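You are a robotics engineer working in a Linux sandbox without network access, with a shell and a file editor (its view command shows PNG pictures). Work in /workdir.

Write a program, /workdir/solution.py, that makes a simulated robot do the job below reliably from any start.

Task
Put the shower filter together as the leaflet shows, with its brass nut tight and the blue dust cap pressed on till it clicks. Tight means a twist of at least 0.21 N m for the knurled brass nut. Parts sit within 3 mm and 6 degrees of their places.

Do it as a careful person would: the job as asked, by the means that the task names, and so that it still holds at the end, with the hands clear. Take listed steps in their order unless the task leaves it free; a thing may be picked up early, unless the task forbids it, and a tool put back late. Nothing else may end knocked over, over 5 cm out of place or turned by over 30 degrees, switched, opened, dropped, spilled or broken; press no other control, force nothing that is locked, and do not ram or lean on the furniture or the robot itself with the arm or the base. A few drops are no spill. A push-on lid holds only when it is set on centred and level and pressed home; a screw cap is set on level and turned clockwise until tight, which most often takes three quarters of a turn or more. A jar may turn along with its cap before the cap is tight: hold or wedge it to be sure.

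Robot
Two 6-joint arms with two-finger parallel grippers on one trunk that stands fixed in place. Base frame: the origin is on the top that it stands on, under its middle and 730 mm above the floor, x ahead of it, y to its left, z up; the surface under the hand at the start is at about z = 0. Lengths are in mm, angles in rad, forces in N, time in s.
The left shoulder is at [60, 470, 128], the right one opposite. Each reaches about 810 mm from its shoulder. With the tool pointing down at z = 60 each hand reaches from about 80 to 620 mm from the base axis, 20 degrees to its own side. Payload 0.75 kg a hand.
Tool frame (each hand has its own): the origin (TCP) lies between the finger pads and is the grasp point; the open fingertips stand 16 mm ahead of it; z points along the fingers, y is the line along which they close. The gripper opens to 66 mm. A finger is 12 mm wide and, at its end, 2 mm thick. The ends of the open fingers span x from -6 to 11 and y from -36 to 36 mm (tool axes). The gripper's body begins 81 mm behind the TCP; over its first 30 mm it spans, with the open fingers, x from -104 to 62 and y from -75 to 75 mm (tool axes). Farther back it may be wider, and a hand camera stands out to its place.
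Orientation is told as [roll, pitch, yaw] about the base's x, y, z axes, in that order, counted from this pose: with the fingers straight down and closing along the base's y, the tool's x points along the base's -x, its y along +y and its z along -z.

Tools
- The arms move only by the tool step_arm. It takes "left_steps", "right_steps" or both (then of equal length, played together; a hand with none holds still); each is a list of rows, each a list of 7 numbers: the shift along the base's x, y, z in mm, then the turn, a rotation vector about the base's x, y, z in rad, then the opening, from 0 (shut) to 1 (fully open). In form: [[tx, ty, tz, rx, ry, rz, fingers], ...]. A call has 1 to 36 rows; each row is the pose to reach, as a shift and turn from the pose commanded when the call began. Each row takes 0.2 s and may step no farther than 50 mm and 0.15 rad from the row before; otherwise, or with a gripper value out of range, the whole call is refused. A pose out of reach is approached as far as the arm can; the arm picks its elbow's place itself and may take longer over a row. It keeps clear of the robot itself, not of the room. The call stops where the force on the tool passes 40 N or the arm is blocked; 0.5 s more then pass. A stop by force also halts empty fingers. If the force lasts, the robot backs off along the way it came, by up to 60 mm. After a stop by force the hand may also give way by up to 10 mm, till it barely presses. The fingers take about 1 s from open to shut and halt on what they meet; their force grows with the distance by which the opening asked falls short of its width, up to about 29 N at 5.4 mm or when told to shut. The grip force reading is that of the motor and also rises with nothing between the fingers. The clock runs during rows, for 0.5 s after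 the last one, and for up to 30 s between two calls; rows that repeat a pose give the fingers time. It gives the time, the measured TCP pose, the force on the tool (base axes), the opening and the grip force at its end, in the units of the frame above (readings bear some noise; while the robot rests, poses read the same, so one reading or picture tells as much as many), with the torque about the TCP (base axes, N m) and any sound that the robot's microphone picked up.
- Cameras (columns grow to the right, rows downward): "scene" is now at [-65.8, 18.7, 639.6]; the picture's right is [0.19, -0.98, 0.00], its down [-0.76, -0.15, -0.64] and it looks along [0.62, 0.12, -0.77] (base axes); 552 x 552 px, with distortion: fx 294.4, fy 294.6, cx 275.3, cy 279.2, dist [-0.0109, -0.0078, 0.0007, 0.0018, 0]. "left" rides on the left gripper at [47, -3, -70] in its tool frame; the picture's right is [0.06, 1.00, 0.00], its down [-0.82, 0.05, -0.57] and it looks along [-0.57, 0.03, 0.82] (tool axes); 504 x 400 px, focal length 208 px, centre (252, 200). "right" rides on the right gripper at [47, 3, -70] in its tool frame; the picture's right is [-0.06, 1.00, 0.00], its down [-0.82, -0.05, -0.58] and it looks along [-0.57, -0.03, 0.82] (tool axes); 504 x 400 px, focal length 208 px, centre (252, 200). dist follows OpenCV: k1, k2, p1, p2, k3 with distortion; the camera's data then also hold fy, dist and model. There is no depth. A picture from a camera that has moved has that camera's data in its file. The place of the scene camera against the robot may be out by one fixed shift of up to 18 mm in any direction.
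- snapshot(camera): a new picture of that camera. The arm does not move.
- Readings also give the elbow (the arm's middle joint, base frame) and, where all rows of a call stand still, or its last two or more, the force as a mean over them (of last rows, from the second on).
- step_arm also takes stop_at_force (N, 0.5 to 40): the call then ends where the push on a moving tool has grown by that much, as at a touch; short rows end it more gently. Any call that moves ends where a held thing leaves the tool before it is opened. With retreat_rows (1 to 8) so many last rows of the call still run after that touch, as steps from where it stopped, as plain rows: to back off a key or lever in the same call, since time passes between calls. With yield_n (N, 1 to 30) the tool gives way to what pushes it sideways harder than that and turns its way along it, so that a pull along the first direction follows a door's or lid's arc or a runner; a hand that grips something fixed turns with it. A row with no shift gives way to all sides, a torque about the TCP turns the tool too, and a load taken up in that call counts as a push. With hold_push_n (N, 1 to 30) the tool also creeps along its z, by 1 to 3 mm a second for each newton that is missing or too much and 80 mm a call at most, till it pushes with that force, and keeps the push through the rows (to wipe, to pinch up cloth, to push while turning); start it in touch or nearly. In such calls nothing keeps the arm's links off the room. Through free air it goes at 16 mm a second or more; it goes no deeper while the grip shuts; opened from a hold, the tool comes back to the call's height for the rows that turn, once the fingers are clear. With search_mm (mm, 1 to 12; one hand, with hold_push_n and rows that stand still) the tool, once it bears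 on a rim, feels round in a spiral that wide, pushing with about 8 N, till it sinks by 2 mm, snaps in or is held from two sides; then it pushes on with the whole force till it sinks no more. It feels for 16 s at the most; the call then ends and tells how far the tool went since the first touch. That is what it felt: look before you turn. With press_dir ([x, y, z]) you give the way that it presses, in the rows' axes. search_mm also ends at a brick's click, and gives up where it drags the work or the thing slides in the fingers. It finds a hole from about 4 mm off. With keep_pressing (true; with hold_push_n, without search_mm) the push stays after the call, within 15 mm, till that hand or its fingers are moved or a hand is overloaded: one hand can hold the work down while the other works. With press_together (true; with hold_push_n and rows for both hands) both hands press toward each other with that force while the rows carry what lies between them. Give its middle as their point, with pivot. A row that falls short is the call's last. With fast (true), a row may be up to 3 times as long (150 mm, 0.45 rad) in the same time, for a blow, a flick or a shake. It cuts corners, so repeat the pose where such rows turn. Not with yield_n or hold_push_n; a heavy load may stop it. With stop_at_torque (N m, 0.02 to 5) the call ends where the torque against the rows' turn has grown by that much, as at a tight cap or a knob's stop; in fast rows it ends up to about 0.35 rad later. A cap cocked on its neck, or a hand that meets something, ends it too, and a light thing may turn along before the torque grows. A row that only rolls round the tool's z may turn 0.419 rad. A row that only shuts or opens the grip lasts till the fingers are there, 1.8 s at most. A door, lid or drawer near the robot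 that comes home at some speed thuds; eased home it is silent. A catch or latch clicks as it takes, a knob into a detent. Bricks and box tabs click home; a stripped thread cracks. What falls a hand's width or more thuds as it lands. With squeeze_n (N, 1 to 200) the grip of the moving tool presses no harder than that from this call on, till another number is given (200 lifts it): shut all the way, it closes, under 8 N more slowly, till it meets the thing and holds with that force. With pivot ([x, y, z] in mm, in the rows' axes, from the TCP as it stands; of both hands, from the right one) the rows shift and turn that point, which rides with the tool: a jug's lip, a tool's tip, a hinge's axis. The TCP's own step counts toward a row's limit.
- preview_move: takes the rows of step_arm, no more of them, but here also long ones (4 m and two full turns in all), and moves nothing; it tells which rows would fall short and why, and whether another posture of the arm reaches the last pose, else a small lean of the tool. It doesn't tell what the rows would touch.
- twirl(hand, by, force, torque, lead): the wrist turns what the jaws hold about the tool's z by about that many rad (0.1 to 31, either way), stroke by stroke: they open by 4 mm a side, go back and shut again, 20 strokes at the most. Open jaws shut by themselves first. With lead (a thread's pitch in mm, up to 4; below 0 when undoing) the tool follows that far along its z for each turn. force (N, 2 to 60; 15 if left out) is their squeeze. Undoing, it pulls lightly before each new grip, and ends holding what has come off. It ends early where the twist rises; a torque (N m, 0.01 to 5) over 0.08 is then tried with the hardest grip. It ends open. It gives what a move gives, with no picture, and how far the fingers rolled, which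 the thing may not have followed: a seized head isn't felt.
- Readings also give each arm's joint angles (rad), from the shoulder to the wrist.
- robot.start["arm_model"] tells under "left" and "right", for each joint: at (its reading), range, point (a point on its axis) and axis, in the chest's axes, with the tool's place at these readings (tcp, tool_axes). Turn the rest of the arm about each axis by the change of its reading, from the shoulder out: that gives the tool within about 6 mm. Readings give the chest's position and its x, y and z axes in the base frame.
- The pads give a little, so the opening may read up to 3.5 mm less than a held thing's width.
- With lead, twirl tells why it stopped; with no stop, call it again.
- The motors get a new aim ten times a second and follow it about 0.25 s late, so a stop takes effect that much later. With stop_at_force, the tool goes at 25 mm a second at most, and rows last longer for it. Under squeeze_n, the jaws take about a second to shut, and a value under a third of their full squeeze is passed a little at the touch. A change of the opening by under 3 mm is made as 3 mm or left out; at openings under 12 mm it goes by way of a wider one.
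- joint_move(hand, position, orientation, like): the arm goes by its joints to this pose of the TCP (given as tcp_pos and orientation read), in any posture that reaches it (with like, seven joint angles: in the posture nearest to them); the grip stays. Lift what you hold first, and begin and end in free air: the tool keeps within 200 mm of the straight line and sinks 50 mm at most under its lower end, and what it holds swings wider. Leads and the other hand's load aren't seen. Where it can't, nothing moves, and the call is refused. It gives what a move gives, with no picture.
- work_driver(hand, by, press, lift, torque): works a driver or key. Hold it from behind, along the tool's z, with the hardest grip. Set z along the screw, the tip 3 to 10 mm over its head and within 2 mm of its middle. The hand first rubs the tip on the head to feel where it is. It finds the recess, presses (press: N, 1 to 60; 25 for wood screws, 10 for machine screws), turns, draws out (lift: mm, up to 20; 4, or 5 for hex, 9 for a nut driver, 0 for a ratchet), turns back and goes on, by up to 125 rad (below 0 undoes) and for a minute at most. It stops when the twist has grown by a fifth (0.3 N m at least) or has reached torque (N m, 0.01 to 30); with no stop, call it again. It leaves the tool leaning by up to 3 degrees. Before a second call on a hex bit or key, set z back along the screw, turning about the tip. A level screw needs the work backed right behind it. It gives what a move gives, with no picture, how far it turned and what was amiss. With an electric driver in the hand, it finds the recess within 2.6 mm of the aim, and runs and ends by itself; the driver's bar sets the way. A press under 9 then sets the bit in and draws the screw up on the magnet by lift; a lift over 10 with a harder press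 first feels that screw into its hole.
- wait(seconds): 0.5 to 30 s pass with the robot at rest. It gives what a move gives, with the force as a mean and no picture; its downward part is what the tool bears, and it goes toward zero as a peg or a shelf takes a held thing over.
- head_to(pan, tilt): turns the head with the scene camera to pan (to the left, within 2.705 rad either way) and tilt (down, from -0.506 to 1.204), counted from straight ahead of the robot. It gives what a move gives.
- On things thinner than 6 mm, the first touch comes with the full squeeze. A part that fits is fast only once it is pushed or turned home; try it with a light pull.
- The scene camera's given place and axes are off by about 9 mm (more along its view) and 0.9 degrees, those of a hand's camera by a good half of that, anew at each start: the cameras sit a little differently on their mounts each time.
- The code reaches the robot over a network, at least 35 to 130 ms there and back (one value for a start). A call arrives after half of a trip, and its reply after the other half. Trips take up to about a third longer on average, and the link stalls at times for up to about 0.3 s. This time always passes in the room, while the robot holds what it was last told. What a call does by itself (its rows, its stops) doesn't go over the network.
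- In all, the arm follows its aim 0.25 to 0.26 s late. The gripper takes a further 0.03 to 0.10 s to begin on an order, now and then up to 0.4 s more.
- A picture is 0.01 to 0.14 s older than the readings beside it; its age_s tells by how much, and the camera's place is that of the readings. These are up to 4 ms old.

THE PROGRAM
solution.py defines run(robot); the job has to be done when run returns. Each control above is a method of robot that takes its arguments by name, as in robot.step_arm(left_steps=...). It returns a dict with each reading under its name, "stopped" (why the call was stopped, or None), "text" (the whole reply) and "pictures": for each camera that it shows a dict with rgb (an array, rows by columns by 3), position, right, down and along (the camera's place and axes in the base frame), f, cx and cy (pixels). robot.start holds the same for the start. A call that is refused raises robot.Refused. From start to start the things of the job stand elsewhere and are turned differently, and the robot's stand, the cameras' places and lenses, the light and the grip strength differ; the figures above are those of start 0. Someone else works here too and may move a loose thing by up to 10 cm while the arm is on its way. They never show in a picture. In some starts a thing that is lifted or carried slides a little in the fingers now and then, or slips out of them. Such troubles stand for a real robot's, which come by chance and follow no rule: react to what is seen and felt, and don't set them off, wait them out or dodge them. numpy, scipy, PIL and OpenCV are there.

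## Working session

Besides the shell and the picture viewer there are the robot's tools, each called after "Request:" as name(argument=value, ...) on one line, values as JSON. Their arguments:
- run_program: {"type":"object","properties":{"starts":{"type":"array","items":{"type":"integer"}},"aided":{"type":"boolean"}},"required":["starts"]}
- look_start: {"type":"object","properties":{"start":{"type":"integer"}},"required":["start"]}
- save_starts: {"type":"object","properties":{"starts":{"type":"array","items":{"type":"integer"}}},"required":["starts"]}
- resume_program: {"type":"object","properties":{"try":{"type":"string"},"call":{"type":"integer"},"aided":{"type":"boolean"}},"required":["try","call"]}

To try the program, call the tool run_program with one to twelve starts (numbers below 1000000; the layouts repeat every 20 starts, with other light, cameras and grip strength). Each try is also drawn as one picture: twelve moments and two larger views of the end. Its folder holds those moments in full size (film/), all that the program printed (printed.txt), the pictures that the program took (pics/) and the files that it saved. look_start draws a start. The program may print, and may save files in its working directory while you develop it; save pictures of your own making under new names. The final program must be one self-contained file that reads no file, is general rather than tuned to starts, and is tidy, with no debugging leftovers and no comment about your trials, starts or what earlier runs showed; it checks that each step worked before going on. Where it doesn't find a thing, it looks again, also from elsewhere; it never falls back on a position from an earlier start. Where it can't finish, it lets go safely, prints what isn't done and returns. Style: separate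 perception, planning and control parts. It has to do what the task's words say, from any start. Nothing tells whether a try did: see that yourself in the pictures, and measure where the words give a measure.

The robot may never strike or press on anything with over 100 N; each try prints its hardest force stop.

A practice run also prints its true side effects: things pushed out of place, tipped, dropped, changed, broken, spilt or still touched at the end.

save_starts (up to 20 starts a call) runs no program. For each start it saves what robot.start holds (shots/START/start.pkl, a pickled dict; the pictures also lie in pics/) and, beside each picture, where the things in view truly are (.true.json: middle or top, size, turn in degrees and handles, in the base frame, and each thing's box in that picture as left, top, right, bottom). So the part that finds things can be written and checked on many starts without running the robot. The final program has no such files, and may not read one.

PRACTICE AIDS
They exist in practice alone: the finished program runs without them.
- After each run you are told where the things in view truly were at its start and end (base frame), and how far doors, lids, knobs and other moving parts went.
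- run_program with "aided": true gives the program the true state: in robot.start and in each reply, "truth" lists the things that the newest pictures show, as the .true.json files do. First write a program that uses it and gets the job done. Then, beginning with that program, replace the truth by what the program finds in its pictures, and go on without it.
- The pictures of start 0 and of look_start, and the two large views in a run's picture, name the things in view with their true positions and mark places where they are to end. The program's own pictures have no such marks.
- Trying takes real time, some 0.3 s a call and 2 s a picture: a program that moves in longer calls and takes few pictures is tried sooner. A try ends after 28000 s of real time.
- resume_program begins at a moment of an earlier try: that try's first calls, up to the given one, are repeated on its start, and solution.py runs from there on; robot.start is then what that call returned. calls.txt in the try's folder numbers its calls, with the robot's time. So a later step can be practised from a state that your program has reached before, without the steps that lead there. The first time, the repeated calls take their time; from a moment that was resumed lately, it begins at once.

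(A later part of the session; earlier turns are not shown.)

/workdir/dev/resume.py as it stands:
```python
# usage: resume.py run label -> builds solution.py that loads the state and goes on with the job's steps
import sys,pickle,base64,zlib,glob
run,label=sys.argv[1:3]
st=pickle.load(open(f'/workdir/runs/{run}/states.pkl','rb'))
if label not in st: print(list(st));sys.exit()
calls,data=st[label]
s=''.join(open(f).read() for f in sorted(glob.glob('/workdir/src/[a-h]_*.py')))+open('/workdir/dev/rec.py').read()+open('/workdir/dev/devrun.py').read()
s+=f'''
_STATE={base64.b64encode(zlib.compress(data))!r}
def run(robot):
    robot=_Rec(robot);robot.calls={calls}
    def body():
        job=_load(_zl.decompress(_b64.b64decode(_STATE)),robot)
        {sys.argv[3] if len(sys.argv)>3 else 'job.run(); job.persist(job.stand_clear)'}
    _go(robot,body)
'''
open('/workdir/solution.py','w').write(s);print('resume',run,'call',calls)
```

Request:
run_program(starts=[1,2,3,4,5,7,10,11,12,16,17,18], aided=true)

```text
start 1: the program ran to its end; ended at 1323 s after 702 calls; force stops 0; side effects: none; picture: runs/023_start1/film.png
truly, at the start (base frame, mm): filter base middle [335.0, 15.0, 83.0], turned -131.0 degrees; sieve disc middle [343.0, 330.0, 13.0], turned -118.0 degrees; white felt cartridge middle [271.0, 177.0, 12.0], turned 13.0 degrees; black carbon cartridge middle [253.0, 369.0, 20.0], turned 173.0 degrees; orange mineral cartridge middle [398.0, 214.0, 20.0], turned 94.0 degrees; clear filter sleeve middle [333.0, -162.0, 55.0], turned 140.0 degrees; chrome filter top middle [430.0, -118.0, 14.0], turned 159.0 degrees; knurled brass nut middle [454.0, -213.0, 6.0], turned 124.0 degrees; blue dust cap middle [217.0, -249.0, 8.0], turned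 -94.0 degrees; housing board middle [335.0, -230.0, 4.0], turned -90.0 degrees; cartridge board middle [323.0, 298.0, 4.0], turned -96.0 degrees; shower filter leaflet middle [592.0, 74.0, 133.0], turned -90.0 degrees
truly, at the end (base frame, mm): filter base middle [340.0, 26.0, 83.0], turned -129.0 degrees; sieve disc middle [342.0, 28.0, 44.0], turned -145.0 degrees; white felt cartridge middle [341.0, 29.0, 61.0], turned 25.0 degrees; black carbon cartridge middle [341.0, 28.0, 85.0], turned -165.0 degrees; orange mineral cartridge middle [342.0, 28.0, 109.0], turned 89.0 degrees; clear filter sleeve middle [342.0, 29.0, 81.0], turned 164.0 degrees; chrome filter top middle [342.0, 29.0, 132.0], turned 143.0 degrees; knurled brass nut middle [341.0, 28.0, 148.0], turned -179.0 degrees; blue dust cap middle [341.0, 28.0, 165.0], turned -65.0 degrees; cartridge board middle [324.0, 298.0, 4.0], turned -96.0 degrees; housing board middle [335.0, -230.0, 4.0], turned -90.0 degrees
The nut is tight: it took 0.28 N m and still bears -0.02.
The cap has clicked home.
553:brass nut doesn't show where it should be 624:left arm was stopped (stopped in row 9 (left hand): the torq cpu 152

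start 2: the program ran to its end; ended at 1254 s after 692 calls; force stops 0; side effects: none; picture: runs/023_start2/film.png
truly, at the start (base frame, mm): filter base middle [376.0, 46.0, 83.0], turned 99.0 degrees; sieve disc middle [384.0, 391.0, 13.0], turned -148.0 degrees; white felt cartridge middle [269.0, 247.0, 20.0], turned -36.0 degrees; black carbon cartridge middle [257.0, 342.0, 20.0], turned -155.0 degrees; orange mineral cartridge middle [407.0, 234.0, 20.0], turned 37.0 degrees; clear filter sleeve middle [391.0, -401.0, 27.0], turned -174.0 degrees; chrome filter top middle [249.0, -191.0, 18.0], turned 9.0 degrees; knurled brass nut middle [363.0, -107.0, 6.0], turned 163.0 degrees; blue dust cap middle [194.0, -271.0, 8.0], turned -7.0 degrees; housing board middle [334.0, -250.0, 4.0], turned -87.0 degrees; cartridge board middle [332.0, 323.0, 4.0], turned -87.0 degrees; shower filter leaflet middle [616.0, 24.0, 133.0], turned -91.0 degrees
truly, at the end (base frame, mm): filter base middle [378.0, 48.0, 83.0], turned 101.0 degrees; sieve disc middle [379.0, 46.0, 44.0], turned 163.0 degrees; white felt cartridge middle [379.0, 46.0, 61.0], turned -39.0 degrees; black carbon cartridge middle [379.0, 45.0, 85.0], turned -175.0 degrees; orange mineral cartridge middle [379.0, 45.0, 109.0], turned 19.0 degrees; clear filter sleeve middle [378.0, 45.0, 81.0], turned 119.0 degrees; chrome filter top middle [378.0, 45.0, 132.0], turned -40.0 degrees; knurled brass nut middle [378.0, 45.0, 148.0], turned 144.0 degrees; blue dust cap middle [378.0, 45.0, 165.0], turned -122.0 degrees; cartridge board middle [332.0, 323.0, 4.0], turned -87.0 degrees; housing board middle [334.0, -250.0, 4.0], turned -87.0 degrees
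The nut is tight: it took 0.28 N m and still bears -0.10.
The cap has clicked home.
625:left arm was stopped (stopped in row 9 (left hand): the torq cpu 149

start 3: the program ran to its end; ended at 1482 s after 805 calls; force stops 0; side effects: none; picture: runs/023_start3/film.png
truly, at the start (base frame, mm): filter base middle [145.0, 7.0, 83.0], turned 121.0 degrees; sieve disc middle [216.0, 204.0, 13.0], turned 106.0 degrees; white felt cartridge middle [141.0, 208.0, 20.0], turned -32.0 degrees; black carbon cartridge middle [151.0, 330.0, 20.0], turned 68.0 degrees; orange mineral cartridge middle [338.0, 260.0, 18.0], turned -97.0 degrees; clear filter sleeve middle [343.0, -380.0, 51.0], turned 19.0 degrees; chrome filter top middle [310.0, -165.0, 14.0], turned 32.0 degrees; knurled brass nut middle [112.0, -181.0, 6.0], turned 19.0 degrees; blue dust cap middle [183.0, -410.0, 8.0], turned 24.0 degrees; shower filter leaflet middle [491.0, -9.0, 133.0], turned -97.0 degrees; housing board middle [235.0, -280.0, 4.0], turned -90.0 degrees; cartridge board middle [235.0, 240.0, 4.0], turned -90.0 degrees
truly, at the end (base frame, mm): filter base middle [149.0, 6.0, 83.0], turned 117.0 degrees; sieve disc middle [150.0, 3.0, 44.0], turned 90.0 degrees; white felt cartridge middle [150.0, 4.0, 61.0], turned -43.0 degrees; black carbon cartridge middle [150.0, 4.0, 85.0], turned 52.0 degrees; orange mineral cartridge middle [150.0, 4.0, 109.0], turned -175.0 degrees; clear filter sleeve middle [151.0, 3.0, 81.0], turned 131.0 degrees; chrome filter top middle [150.0, 3.0, 132.0], turned 11.0 degrees; knurled brass nut middle [150.0, 3.0, 148.0], turned -10.0 degrees; blue dust cap middle [150.0, 3.0, 165.0], turned 12.0 degrees; housing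 board middle [235.0, -280.0, 4.0], turned -90.0 degrees; cartridge board middle [235.0, 240.0, 4.0], turned -90.0 degrees
The nut is tight: it took 0.28 N m and still bears -0.16.
The cap has clicked home.
647:left arm was stopped (stopped in row 3 (left hand): the torq 718:left arm was stopped (stopped in row 4 (left hand): the torq cpu 172

start 4: the program ran to its end; ended at 1610 s after 909 calls; force stops 0; side effects: none; picture: runs/023_start4/film.png
truly, at the start (base frame, mm): filter base middle [332.0, 15.0, 83.0], turned 123.0 degrees; sieve disc middle [362.0, 409.0, 11.0], turned 136.0 degrees; white felt cartridge middle [449.0, 294.0, 12.0], turned -35.0 degrees; black carbon cartridge middle [264.0, 406.0, 20.0], turned 6.0 degrees; orange mineral cartridge middle [333.0, 165.0, 12.0], turned -5.0 degrees; clear filter sleeve middle [382.0, -359.0, 51.0], turned -156.0 degrees; chrome filter top middle [391.0, -136.0, 18.0], turned 23.0 degrees; knurled brass nut middle [406.0, -275.0, 14.0], turned -153.0 degrees; blue dust cap middle [315.0, -324.0, 16.0], turned 172.0 degrees; housing board middle [334.0, -237.0, 4.0], turned -83.0 degrees; cartridge board middle [326.0, 308.0, 4.0], turned -95.0 degrees; shower filter leaflet middle [588.0, -20.0, 133.0], turned -92.0 degrees
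truly, at the end (base frame, mm): filter base middle [335.0, 21.0, 83.0], turned 126.0 degrees; sieve disc middle [337.0, 19.0, 44.0], turned -1.0 degrees; white felt cartridge middle [336.0, 19.0, 61.0], turned -58.0 degrees; black carbon cartridge middle [336.0, 19.0, 85.0], turned 53.0 degrees; orange mineral cartridge middle [337.0, 19.0, 109.0], turned -17.0 degrees; clear filter sleeve middle [337.0, 18.0, 81.0], turned -86.0 degrees; chrome filter top middle [338.0, 19.0, 132.0], turned 14.0 degrees; knurled brass nut middle [337.0, 18.0, 148.0], turned -125.0 degrees; blue dust cap middle [337.0, 18.0, 165.0], turned -150.0 degrees; cartridge board middle [326.0, 308.0, 4.0], turned -95.0 degrees; housing board middle [335.0, -237.0, 4.0], turned -83.0 degrees
The nut is tight: it took 0.28 N m and still bears -0.04.
The cap has clicked home.
48:sieve disc has slid in the fingers 678:left arm was stopped (stopped in row 36 (left hand): the tor 726:left arm was stopped (stopped in row 3 (left hand): the held 857:left arm was stopped (stopped in row 5 (left hand): the torq cpu 180

start 5: the program ran to its end; ended at 2778 s after 1686 calls; force stops 0; side effects: none; picture: runs/023_start5/film.png
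truly, at the start (base frame, mm): filter base middle [315.0, 119.0, 83.0], turned -77.0 degrees; sieve disc middle [257.0, 444.0, 11.0], turned 124.0 degrees; white felt cartridge middle [359.0, 282.0, 20.0], turned 53.0 degrees; black carbon cartridge middle [263.0, 367.0, 20.0], turned -36.0 degrees; orange mineral cartridge middle [264.0, 237.0, 18.0], turned -43.0 degrees; clear filter sleeve middle [400.0, -275.0, 51.0], turned 77.0 degrees; chrome filter top middle [390.0, -57.0, 14.0], turned -156.0 degrees; knurled brass nut middle [278.0, -298.0, 6.0], turned -20.0 degrees; blue dust cap middle [118.0, -260.0, 8.0], turned -142.0 degrees; housing board middle [284.0, -161.0, 4.0], turned -93.0 degrees; shower filter leaflet middle [545.0, 102.0, 133.0], turned -89.0 degrees; cartridge board middle [285.0, 340.0, 4.0], turned -90.0 degrees
truly, at the end (base frame, mm): filter base middle [318.0, 121.0, 83.0], turned -83.0 degrees; sieve disc middle [318.0, 124.0, 44.0], turned 163.0 degrees; white felt cartridge middle [317.0, 124.0, 61.0], turned 40.0 degrees; black carbon cartridge middle [317.0, 125.0, 85.0], turned -61.0 degrees; orange mineral cartridge middle [318.0, 124.0, 109.0], turned -3.0 degrees; clear filter sleeve middle [318.0, 125.0, 81.0], turned 157.0 degrees; chrome filter top middle [317.0, 125.0, 132.0], turned -139.0 degrees; knurled brass nut middle [318.0, 124.0, 148.0], turned -145.0 degrees; blue dust cap middle [318.0, 124.0, 165.0], turned 112.0 degrees; cartridge board middle [285.0, 340.0, 4.0], turned -90.0 degrees; housing board middle [284.0, -161.0, 4.0], turned -93.0 degrees
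The nut is tight: it took 0.28 N m and still bears -0.10.
The cap has clicked home.
546:left arm was stopped (stopped in row 4 (left hand): the torq 671:brass nut doesn't show where it should be 731:left arm was stopped (stopped in row 5 (left hand): the torq 934:nut doesn't get tight 952:left arm was stopped (stopped in row 4 (left hand): the torq 1078:" 1098:" 1226:nut doesn't get tight 1265:left arm was stopped (stopped in row 5 (left hand): the torq 1276:left arm was stopped (stopped in row 5 (left hand): the held 1297:left arm was stopped (stopped in row 5 (left hand): the torq 1430:left arm was stopped (stopped in row 10 (left hand): the tor 1588:blue cap doesn't slide on cpu 253

start 7: the program ran to its end; ended at 1335 s after 742 calls; force stops 0; side effects: none; picture: runs/023_start7/film.png
truly, at the start (base frame, mm): filter base middle [298.0, -59.0, 83.0], turned -12.0 degrees; sieve disc middle [297.0, 305.0, 5.0], turned -175.0 degrees; white felt cartridge middle [330.0, 64.0, 18.0], turned -134.0 degrees; black carbon cartridge middle [328.0, 210.0, 20.0], turned -124.0 degrees; orange mineral cartridge middle [430.0, 204.0, 19.0], turned -132.0 degrees; clear filter sleeve middle [381.0, -429.0, 55.0], turned 92.0 degrees; chrome filter top middle [406.0, -247.0, 18.0], turned 23.0 degrees; knurled brass nut middle [311.0, -291.0, 14.0], turned -60.0 degrees; blue dust cap middle [199.0, -413.0, 8.0], turned -17.0 degrees; cartridge board middle [334.0, 167.0, 4.0], turned -82.0 degrees; shower filter leaflet middle [596.0, -83.0, 133.0], turned -92.0 degrees; housing board middle [365.0, -330.0, 4.0], turned -101.0 degrees
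truly, at the end (base frame, mm): filter base middle [299.0, -57.0, 83.0], turned -15.0 degrees; sieve disc middle [296.0, -57.0, 44.0], turned -76.0 degrees; white felt cartridge middle [296.0, -56.0, 61.0], turned -171.0 degrees; black carbon cartridge middle [296.0, -57.0, 85.0], turned -119.0 degrees; orange mineral cartridge middle [296.0, -56.0, 109.0], turned 140.0 degrees; clear filter sleeve middle [295.0, -57.0, 81.0], turned 156.0 degrees; chrome filter top middle [296.0, -57.0, 132.0], turned 74.0 degrees; knurled brass nut middle [296.0, -57.0, 148.0], turned -66.0 degrees; blue dust cap middle [296.0, -57.0, 165.0], turned 58.0 degrees; housing board middle [365.0, -330.0, 4.0], turned -101.0 degrees; cartridge board middle [334.0, 167.0, 4.0], turned -82.0 degrees
The nut is tight: it took 0.28 N m and still bears -0.05.
The cap has clicked home.
233:white cartridge doesn't slide on 613:right arm was stopped (stopped in row 5 (right hand): the to 617:left arm has no clear way 617:" cpu 183

start 10: the program ran to its end; ended at 321 s after 168 calls; force stops 0; side effects: none; picture: runs/023_start10/film.png
truly, at the start (base frame, mm): filter base middle [243.0, 132.0, 83.0], turned 4.0 degrees; sieve disc middle [263.0, 319.0, 13.0], turned -147.0 degrees; white felt cartridge middle [328.0, 226.0, 16.0], turned 151.0 degrees; black carbon cartridge middle [224.0, 458.0, 12.0], turned -29.0 degrees; orange mineral cartridge middle [409.0, 284.0, 12.0], turned 83.0 degrees; clear filter sleeve middle [231.0, -113.0, 55.0], turned 83.0 degrees; chrome filter top middle [410.0, -188.0, 15.0], turned 106.0 degrees; knurled brass nut middle [345.0, -147.0, 14.0], turned -30.0 degrees; blue dust cap middle [175.0, -198.0, 8.0], turned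 -12.0 degrees; cartridge board middle [285.0, 340.0, 4.0], turned -90.0 degrees; housing board middle [303.0, -183.0, 4.0], turned -88.0 degrees; shower filter leaflet middle [557.0, 131.0, 133.0], turned -90.0 degrees
truly, at the end (base frame, mm): filter base middle [243.0, 132.0, 83.0], turned 4.0 degrees; sieve disc middle [240.0, 132.0, 44.0], turned -174.0 degrees; white felt cartridge middle [240.0, 132.0, 61.0], turned 166.0 degrees; black carbon cartridge middle [224.0, 458.0, 12.0], turned -29.0 degrees; orange mineral cartridge middle [409.0, 284.0, 12.0], turned 83.0 degrees; clear filter sleeve middle [231.0, -113.0, 55.0], turned 83.0 degrees; chrome filter top middle [410.0, -188.0, 15.0], turned 106.0 degrees; knurled brass nut middle [345.0, -147.0, 14.0], turned -30.0 degrees; blue dust cap middle [175.0, -198.0, 8.0], turned -12.0 degrees; cartridge board middle [285.0, 340.0, 4.0], turned -90.0 degrees; housing board middle [303.0, -183.0, 4.0], turned -88.0 degrees
Gave up: the left arm was stopped (out of reach). Not done: put the black cartridge on; put the orange cartridge on; put the clear sleeve on; put the chrome top on; put the brass nut on; tighten the nut; let go of the nut; press the cap on.
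132:left arm was stopped (out of reach) 137:" 142:" 147:" 152:" 156:" 161:" 166:" cpu 67

start 11: the program ran to its end; ended at 1849 s after 1107 calls; force stops 0; side effects: none; picture: runs/023_start11/film.png
truly, at the start (base frame, mm): filter base middle [389.0, 66.0, 83.0], turned -128.0 degrees; sieve disc middle [383.0, 365.0, 13.0], turned -58.0 degrees; white felt cartridge middle [348.0, 220.0, 17.0], turned -14.0 degrees; black carbon cartridge middle [303.0, 406.0, 20.0], turned -135.0 degrees; orange mineral cartridge middle [239.0, 227.0, 16.0], turned 98.0 degrees; clear filter sleeve middle [400.0, -362.0, 51.0], turned -173.0 degrees; chrome filter top middle [223.0, -158.0, 10.0], turned 28.0 degrees; knurled brass nut middle [435.0, -111.0, 6.0], turned -109.0 degrees; blue dust cap middle [252.0, -229.0, 16.0], turned 56.0 degrees; housing board middle [345.0, -240.0, 4.0], turned -93.0 degrees; cartridge board middle [315.0, 333.0, 4.0], turned -95.0 degrees; shower filter leaflet middle [592.0, 38.0, 133.0], turned -83.0 degrees
truly, at the end (base frame, mm): filter base middle [387.0, 68.0, 83.0], turned -127.0 degrees; sieve disc middle [388.0, 71.0, 44.0], turned -84.0 degrees; white felt cartridge middle [388.0, 71.0, 61.0], turned 29.0 degrees; black carbon cartridge middle [389.0, 70.0, 85.0], turned -88.0 degrees; orange mineral cartridge middle [388.0, 70.0, 109.0], turned -101.0 degrees; clear filter sleeve middle [389.0, 71.0, 81.0], turned -13.0 degrees; chrome filter top middle [388.0, 71.0, 132.0], turned 123.0 degrees; knurled brass nut middle [389.0, 70.0, 148.0], turned -74.0 degrees; blue dust cap middle [389.0, 70.0, 165.0], turned 158.0 degrees; cartridge board middle [315.0, 333.0, 4.0], turned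 -95.0 degrees; housing board middle [345.0, -240.0, 4.0], turned -93.0 degrees
The nut is tight: it took 0.28 N m and still bears -0.16.
The cap has clicked home.
466:clear sleeve has slid in the fingers 487:" 545:" 963:left arm was stopped (stopped in row 4 (left hand): the torq 1085:left arm was stopped (out of reach) cpu 221

start 12: the program ran to its end; ended at 1349 s after 718 calls; force stops 0; side effects: none; picture: runs/023_start12/film.png
truly, at the start (base frame, mm): filter base middle [330.0, 117.0, 83.0], turned 78.0 degrees; sieve disc middle [343.0, 445.0, 13.0], turned 118.0 degrees; white felt cartridge middle [191.0, 397.0, 18.0], turned 33.0 degrees; black carbon cartridge middle [314.0, 365.0, 20.0], turned -103.0 degrees; orange mineral cartridge middle [347.0, 262.0, 19.0], turned 93.0 degrees; clear filter sleeve middle [222.0, -74.0, 51.0], turned 126.0 degrees; chrome filter top middle [382.0, -112.0, 18.0], turned 49.0 degrees; knurled brass nut middle [378.0, -235.0, 14.0], turned -61.0 degrees; blue dust cap middle [259.0, -197.0, 16.0], turned -21.0 degrees; housing board middle [313.0, -178.0, 4.0], turned -79.0 degrees; cartridge board middle [292.0, 364.0, 4.0], turned -91.0 degrees; shower filter leaflet middle [557.0, 107.0, 133.0], turned -94.0 degrees
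truly, at the end (base frame, mm): filter base middle [329.0, 118.0, 83.0], turned 78.0 degrees; sieve disc middle [329.0, 116.0, 44.0], turned -1.0 degrees; white felt cartridge middle [329.0, 115.0, 61.0], turned 67.0 degrees; black carbon cartridge middle [329.0, 116.0, 85.0], turned -139.0 degrees; orange mineral cartridge middle [329.0, 116.0, 109.0], turned 84.0 degrees; clear filter sleeve middle [328.0, 115.0, 81.0], turned 147.0 degrees; chrome filter top middle [329.0, 116.0, 132.0], turned 58.0 degrees; knurled brass nut middle [329.0, 116.0, 148.0], turned 58.0 degrees; blue dust cap middle [329.0, 116.0, 165.0], turned 119.0 degrees; cartridge board middle [293.0, 364.0, 4.0], turned -91.0 degrees; housing board middle [313.0, -178.0, 4.0], turned -79.0 degrees
The nut is tight: it took 0.28 N m and still bears -0.20.
The cap has clicked home.
54:white cartridge lies otherwise than it seemed 116:orange cartridge lies otherwise than it seemed 119:" 607:left arm was stopped (stopped in row 8 (left hand): the torq cpu 153

start 16: the program ran to its end; ended at 1613 s after 941 calls; force stops 0; side effects: none; picture: runs/023_start16/film.png
truly, at the start (base frame, mm): filter base middle [249.0, -51.0, 83.0], turned 111.0 degrees; sieve disc middle [275.0, 328.0, 13.0], turned 45.0 degrees; white felt cartridge middle [356.0, 268.0, 20.0], turned -102.0 degrees; black carbon cartridge middle [167.0, 272.0, 20.0], turned 3.0 degrees; orange mineral cartridge middle [295.0, 184.0, 20.0], turned -176.0 degrees; clear filter sleeve middle [248.0, -352.0, 51.0], turned -87.0 degrees; chrome filter top middle [359.0, -167.0, 16.0], turned -93.0 degrees; knurled brass nut middle [114.0, -137.0, 6.0], turned 74.0 degrees; blue dust cap middle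 [98.0, -248.0, 8.0], turned -103.0 degrees; shower filter leaflet middle [515.0, 6.0, 133.0], turned -88.0 degrees; housing board middle [252.0, -229.0, 4.0], turned -94.0 degrees; cartridge board middle [262.0, 257.0, 4.0], turned -76.0 degrees
truly, at the end (base frame, mm): filter base middle [243.0, -45.0, 83.0], turned 100.0 degrees; sieve disc middle [243.0, -47.0, 44.0], turned -6.0 degrees; white felt cartridge middle [243.0, -47.0, 61.0], turned -149.0 degrees; black carbon cartridge middle [243.0, -48.0, 85.0], turned -22.0 degrees; orange mineral cartridge middle [243.0, -48.0, 109.0], turned 153.0 degrees; clear filter sleeve middle [243.0, -48.0, 81.0], turned -54.0 degrees; chrome filter top middle [244.0, -48.0, 132.0], turned 159.0 degrees; knurled brass nut middle [243.0, -48.0, 148.0], turned 46.0 degrees; blue dust cap middle [243.0, -48.0, 165.0], turned -105.0 degrees; cartridge board middle [264.0, 251.0, 4.0], turned -76.0 degrees; housing board middle [252.0, -229.0, 4.0], turned -94.0 degrees
The nut is tight: it took 0.28 N m and still bears -0.05.
The cap has clicked home.
30:fingers missed the sieve disc 381:orange cartridge slipped out of the left hand 885:right arm was stopped (stopped in row 4 (right hand): the to 921:blue cap doesn't show where it should be cpu 203

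start 17: the program ran to its end; ended at 1320 s after 727 calls; force stops 0; side effects: none; picture: runs/023_start17/film.png
truly, at the start (base frame, mm): filter base middle [376.0, 54.0, 83.0], turned 149.0 degrees; sieve disc middle [282.0, 370.0, 13.0], turned -154.0 degrees; white felt cartridge middle [439.0, 243.0, 16.0], turned 19.0 degrees; black carbon cartridge middle [263.0, 266.0, 20.0], turned -60.0 degrees; orange mineral cartridge middle [344.0, 218.0, 20.0], turned 2.0 degrees; clear filter sleeve middle [453.0, -344.0, 51.0], turned -173.0 degrees; chrome filter top middle [342.0, -161.0, 18.0], turned -158.0 degrees; knurled brass nut middle [260.0, -161.0, 12.0], turned 108.0 degrees; blue dust cap middle [308.0, -257.0, 16.0], turned -67.0 degrees; housing board middle [335.0, -251.0, 4.0], turned -82.0 degrees; cartridge board middle [324.0, 292.0, 4.0], turned -90.0 degrees; shower filter leaflet middle [604.0, 28.0, 133.0], turned -89.0 degrees
truly, at the end (base frame, mm): filter base middle [377.0, 54.0, 83.0], turned 150.0 degrees; sieve disc middle [379.0, 53.0, 44.0], turned 152.0 degrees; white felt cartridge middle [379.0, 53.0, 61.0], turned -125.0 degrees; black carbon cartridge middle [380.0, 53.0, 85.0], turned 2.0 degrees; orange mineral cartridge middle [379.0, 53.0, 109.0], turned 38.0 degrees; clear filter sleeve middle [379.0, 53.0, 81.0], turned -114.0 degrees; chrome filter top middle [379.0, 53.0, 132.0], turned -2.0 degrees; knurled brass nut middle [379.0, 53.0, 148.0], turned 164.0 degrees; blue dust cap middle [379.0, 53.0, 165.0], turned 151.0 degrees; cartridge board middle [324.0, 292.0, 4.0], turned -90.0 degrees; housing board middle [335.0, -251.0, 4.0], turned -82.0 degrees
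The nut is tight: it took 0.28 N m and still bears -0.08.
The cap has clicked home.
57:white cartridge lies otherwise than it seemed 637:left arm was stopped (stopped in row 10 (left hand): the tor cpu 166

start 18: the program ran to its end; ended at 1237 s after 631 calls; force stops 0; side effects: none; picture: runs/023_start18/film.png
truly, at the start (base frame, mm): filter base middle [229.0, 46.0, 83.0], turned -147.0 degrees; sieve disc middle [331.0, 454.0, 13.0], turned 27.0 degrees; white felt cartridge middle [298.0, 271.0, 20.0], turned 76.0 degrees; black carbon cartridge middle [227.0, 418.0, 20.0], turned 19.0 degrees; orange mineral cartridge middle [373.0, 217.0, 12.0], turned 39.0 degrees; clear filter sleeve middle [390.0, -264.0, 51.0], turned -158.0 degrees; chrome filter top middle [340.0, -109.0, 18.0], turned -163.0 degrees; knurled brass nut middle [220.0, -138.0, 14.0], turned 25.0 degrees; blue dust cap middle [151.0, -228.0, 8.0], turned -37.0 degrees; housing board middle [289.0, -185.0, 4.0], turned -106.0 degrees; cartridge board middle [281.0, 360.0, 4.0], turned -85.0 degrees; shower filter leaflet middle [556.0, 54.0, 133.0], turned -90.0 degrees
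truly, at the end (base frame, mm): filter base middle [229.0, 48.0, 83.0], turned -145.0 degrees; sieve disc middle [232.0, 50.0, 44.0], turned -36.0 degrees; white felt cartridge middle [232.0, 50.0, 61.0], turned 40.0 degrees; black carbon cartridge middle [232.0, 50.0, 85.0], turned -29.0 degrees; orange mineral cartridge middle [231.0, 50.0, 109.0], turned 10.0 degrees; clear filter sleeve middle [232.0, 51.0, 81.0], turned -92.0 degrees; chrome filter top middle [232.0, 51.0, 132.0], turned -135.0 degrees; knurled brass nut middle [232.0, 50.0, 148.0], turned 9.0 degrees; blue dust cap middle [232.0, 50.0, 165.0], turned 146.0 degrees; cartridge board middle [281.0, 360.0, 4.0], turned -85.0 degrees; housing board middle [289.0, -185.0, 4.0], turned -106.0 degrees
The nut is tight: it took 0.28 N m and still bears -0.11.
The cap has clicked home.
59:sieve disc has slid in the fingers 530:left arm was stopped (stopped in row 7 (left hand): the torq 539:blue cap lies otherwise than it seemed 566:" cpu 146
```

```bash
cd /workdir; cp -r src dev/src_023
for s in 1 2 3 4 7 11 12 16 17 18; do echo == $s; grep 'grip_nut' runs/023_start$s/trace.txt | grep -v '>' | tail -4 | cut -c1-170 | sed 's/    grip_nut//'; done
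```

```text
== 1
[550] 2.5 0.3 28.4 28.1 0.17
[578] 0.7 0.5 28.8 27.9 0.10 0.07 0.08 0.07 0.08 0.06 0.07 0.12 0.05 0.06 0.07 0.07 0.07 0.04 0.07 0.03 0.06 0.07 0.07
[606] 0.7 0.0 28.8 28.2 0.09 0.08 0.04 0.06 0.06 0.11 0.20
[623] 2.5 0.0 28.1 27.9
== 2
[591] 2.5 0.0 29.1 32.8 0.26
[602] 2.5 0.0 27.8 32.8 0.55
[613] 2.5 0.0 28.1 32.6 0.16
[624] 2.5 0.0 28.9 33.3
== 3
[684] 2.5 0.0 27.7 32.6 0.39
[695] 2.5 0.0 27.7 33.2 0.12
[706] 2.5 0.0 28.9 32.8 0.33
[717] 2.5 0.0 27.7 32.1
== 4
[826] 0.7 1.0 28.8 24.0 0.31
[837] 2.5 0.0 28.0 24.1 0.32
[845] 2.5 0.0 29.2 24.1 0.16
[856] 2.5 0.0 28.0 24.2
== 7
[557] 0.7 2.2 28.7 32.7 0.04
[566] 0.7 1.1 29.0 32.8 0.05 0.06 0.08 0.09 0.09 0.08 0.06 0.04 0.03 0.05 0.04 0.06 0.06 0.06 0.05 0.05 0.10 0.06 0.06
[594] 0.7 1.0 27.8 32.8 0.02 0.08 0.06 0.07 0.06 0.09 0.16 0.42
[612] 2.5 0.2 28.1 33.0
== 11
[924] 2.5 0.2 27.9 33.4 0.06
[936] 0.7 0.4 27.6 33.4 0.09 0.09 0.03 0.11 0.38
[951] 2.5 0.0 27.9 33.2 0.55
[962] 2.5 0.5 28.2 32.6
== 12
[575] 2.5 0.0 29.2 27.1 0.07
[587] 0.7 0.0 29.2 27.0 0.10 0.52
[599] 2.5 0.0 28.6 27.0 0.13
[606] 2.5 0.0 28.8 26.9
== 16
[853] 0.7 0.0 28.5 26.8 0.07 0.09 0.34
[866] 2.5 0.0 28.8 27.3 0.16
[877] 2.5 0.0 28.5 26.8 0.45
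[884] 2.5 0.0 28.2 26.7
== 17
[578] 0.7 3.3 28.8 32.8 0.12
[590] 0.7 1.9 28.8 33.4 0.07 0.03 0.03 0.03 0.00 0.00 0.00 0.00 0.07 0.04 0.01 0.06 0.07 0.06 0.07 0.07 0.03 0.05 0.12
[620] 0.7 0.3 27.7 33.4 0.07 0.04 0.01 0.01 0.02 0.19
[636] 2.5 0.5 27.7 33.0
== 18
[456] 0.7 1.6 28.9 32.8 0.03 0.06 0.05 0.03 0.04 0.07 0.04 0.05 0.05 0.05 0.03 0.03 0.04 -0.04 0.08 0.04 0.09 0.09 0.08
[486] 0.7 0.7 28.9 32.9 0.11 0.04 0.07 0.07 -0.02 0.06 0.06 0.02 0.06 0.00 0.00 0.05 -0.03 0.01 0.07 0.09 0.09 0.06 0.08
[513] 0.7 0.0 28.5 33.1 -0.05 -0.03 0.03 0.06 0.12 0.14
[529] 2.5 1.2 27.7 33.1
```

```bash
cd /workdir; grep 'grip_nut\|TROUBLE\|press' runs/023_start5/trace.txt | grep -v '>' | sed 's/    grip_nut//' | cut -c1-120 | head -90
```

```text
[431]    press 18 [3.3, 3.4, 19.3] 
[440] 0.7 9.9 29.0 22.2 0.07
[452] 0.7 8.6 28.7 21.5 0.05
[464] 0.7 7.3 28.7 22.0 0.02
[476] 0.7 6.1 29.0 21.5 0.09
[488] 0.7 5.0 29.0 21.9 0.08
[496] 0.7 3.7 29.0 21.7 0.09
[504] 0.7 2.9 29.0 21.9 0.05
[512] 0.7 1.8 29.0 21.3 0.07 0.03 0.02 0.02 0.04 0.06 -0.01 0.07 0.01 0.03 0.04 0.06 0.00 0.02 0.05 0.06 0.04 0.07 0.10
[542] 0.7 0.0 29.0 22.3 0.13 0.02 0.02
[546] TROUBLE the left arm was stopped (stopped in row 4 (left hand): the torque grew by the amount asked; the commanded
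[556] 2.5 0.0 28.1 21.7 0.05
[564] 0.7 0.0 28.7 22.1 0.06 0.10 0.05 0.16 0.24
[579] 2.5 0.0 29.3 22.3 0.04
[587] 0.7 0.3 29.0 21.8 0.04 0.28
[596] 2.5 0.0 28.1 21.7 0.14
[607] 2.5 0.0 29.0 21.8 0.42
[614] 2.5 0.0 28.4 22.0 0.14
[625] 2.5 0.0 29.0 22.0 0.36
[636] 2.5 0.0 28.4 22.2 0.07
[648] 0.7 0.0 28.7 22.7 0.17 0.19
[656] 2.5 0.0 28.1 21.3 0.25
[664] 2.5 0.0 29.3 22.5 0.23
[668] 2.5 0.0 28.1 22.2 0.18
[671] TROUBLE the brass nut doesn't show where it should be
[682]    press 18 [5.6, 5.5, 19.4] 
[691] 0.7 0.0 28.7 22.0 0.14 0.15 0.27
[701] 2.5 1.2 29.0 21.9 0.04
[713] 0.7 0.0 28.7 21.9 0.17 0.10 0.30
[722] 2.5 0.0 29.0 22.5 0.05
[730] 0.7 0.0 28.4 21.8
[731] TROUBLE the left arm was stopped (stopped in row 5 (left hand): the torque grew by the amount asked; the commanded
[741] 2.5 0.0 29.3 21.5 0.17
[752] 2.5 0.0 28.1 21.9 0.15
[763] 2.5 0.0 29.0 21.0 0.33
[774] 2.5 0.0 28.4 21.8 0.12
[781] 2.5 0.0 29.0 21.9 0.27
[788] 2.5 0.0 28.4 21.9 0.08
[800] 0.7 0.0 28.1 21.6 0.23
[811] 2.5 0.0 29.0 21.6 0.10
[819] 0.7 0.0 28.1 22.1 0.21
[830] 2.5 0.0 29.0 22.2 0.18
[839] 2.5 0.0 28.1 22.5 0.15
[850] 2.5 0.0 29.0 21.6 0.33
[861] 2.5 0.0 28.1 22.4 0.11
[873] 0.7 0.0 27.8 21.8 0.34
[884] 2.5 0.0 29.0 22.3 0.13
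[892] 2.5 0.0 28.1 21.9 0.25
[902] 2.5 0.0 29.0 21.9 0.23
[909] 2.5 0.0 27.8 21.7 0.06
[916] 0.7 0.0 27.8 21.7 0.34
[926] 2.5 0.0 29.0 21.7 0.03
[932] 0.7 0.0 27.8 21.8 0.32
[934] TROUBLE the nut doesn't get tight
[945]    press 18 [2.7, 2.9, 19.5] 
[951] 0.7 0.0 27.8 21.4
[952] TROUBLE the left arm was stopped (stopped in row 4 (left hand): the torque grew by the amount asked; the commanded
[962] 2.5 0.0 28.4 21.3 0.09
[974] 0.7 0.0 27.8 22.2 0.30
[985] 2.5 0.0 29.0 22.0 -0.02
[997] 0.7 0.0 27.8 21.8 0.35
[1004] 2.5 0.0 29.0 22.0 -0.11
[1012] 0.7 0.0 27.8 22.2 0.34
[1023] 2.5 0.0 29.0 22.0 0.02
[1031] 0.7 0.0 27.8 22.2 0.31
[1042] 2.5 0.0 29.0 22.0 -0.04
[1054] 0.7 0.0 27.8 22.2 0.38
[1065] 2.5 0.0 29.0 21.8 0.02
[1077] 0.7 0.0 28.1 21.7
[1078] TROUBLE the left arm was stopped (stopped in row 4 (left hand): the torque grew by the amount asked; the commande
[1088] 2.5 0.0 28.7 22.2 0.07
[1097] 0.7 0.0 28.1 22.0
[1098] TROUBLE the left arm was stopped (stopped in row 4 (left hand): the torque grew by the amount asked; the commande
[1108] 2.5 0.0 28.1 22.0 0.17
[1119] 2.5 0.0 29.0 22.0 0.35
[1128] 2.5 0.0 28.1 21.8 0.15
[1139] 2.5 0.0 29.0 22.0 0.38
[1150] 2.5 0.0 28.1 21.9 0.13
[1161] 2.5 0.3 29.0 22.4 0.31
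[1172] 2.5 0.0 28.1 21.3 0.15
[1185] 2.5 0.0 29.0 21.5 0.35
[1196] 2.5 0.0 28.4 22.1 0.11
[1210] 0.7 0.0 28.1 21.9 0.31
[1223] 2.5 0.0 28.7 22.4 0.08
[1226] TROUBLE the nut doesn't get tight
[1236]    press 18 [1.8, 2.0, 19.4] 
[1247] 0.7 0.0 28.1 22.0 0.37
[1254] 2.5 0.0 28.7 21.3 0.07
[1264] 0.7 0.0 28.4 21.9
[1265] TROUBLE the left arm was stopped (stopped in row 5 (left hand): the torque grew by the amount asked; the commande
```

```bash
cd /workdir; ls; ls src dev runs | head -100; wc -l src/*.py; cat build.sh
```

```text
build.sh
dev
pics
runs
shots
solution.py
src
start0
dev:
L.py
ba0.py
ba1.py
ba2.py
coldata.py
crop.py
ctl0.py
ctl1.py
devrun.py
e1.py
e2.py
ed.py
exp2.py
exp3.py
exp4.py
finger.py
fitcap.py
hand_geo.py
kin0.py
mv.py
mv2.py
off1.py
off2.py
off3.py
overlay.py
q.py
reach.py
reach2.py
rec.py
replay.py
resume.py
rp.py
sheet.py
showims.py
src_022
src_023
stiff.py
stiff2.py
tr.sh
x1.py
xc.py

runs:
002_start0
003_start0
004_start1
004_start14
005_start15
005_start3
006_start10
006_start17
006_start18
006_start2
006_start4
006_start7
007_start9
008_start16
008_start9
009_start9
010_start9
011_start9
012_start9
013_start9
014_start9
015_start9
016_start9
017_start9
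018_start9
019_start9
020_start0
020_start1
020_start3
021_start0
021_start1
021_start3
022_start0
022_start1
022_start2
022_start3
023_start1
023_start10
023_start11
023_start12
023_start16
023_start17
023_start18
023_start2
023_start3
023_start4
023_start5
023_start7

src:
a_geometry.py
b_things.py
c_robot.py
d_perception.py
e_planning.py
f_control.py
   96 src/a_geometry.py
  185 src/b_things.py
  117 src/c_robot.py
  665 src/d_perception.py
  384 src/e_planning.py
  190 src/f_control.py
  404 src/g_job.py
   12 src/h_main.py
 2053 total
#!/bin/sh
cd /workdir; cat src/[a-h]_*.py dev/rec.py ${1:-dev/devrun.py} > solution.py; python3 -c "import solution"
```

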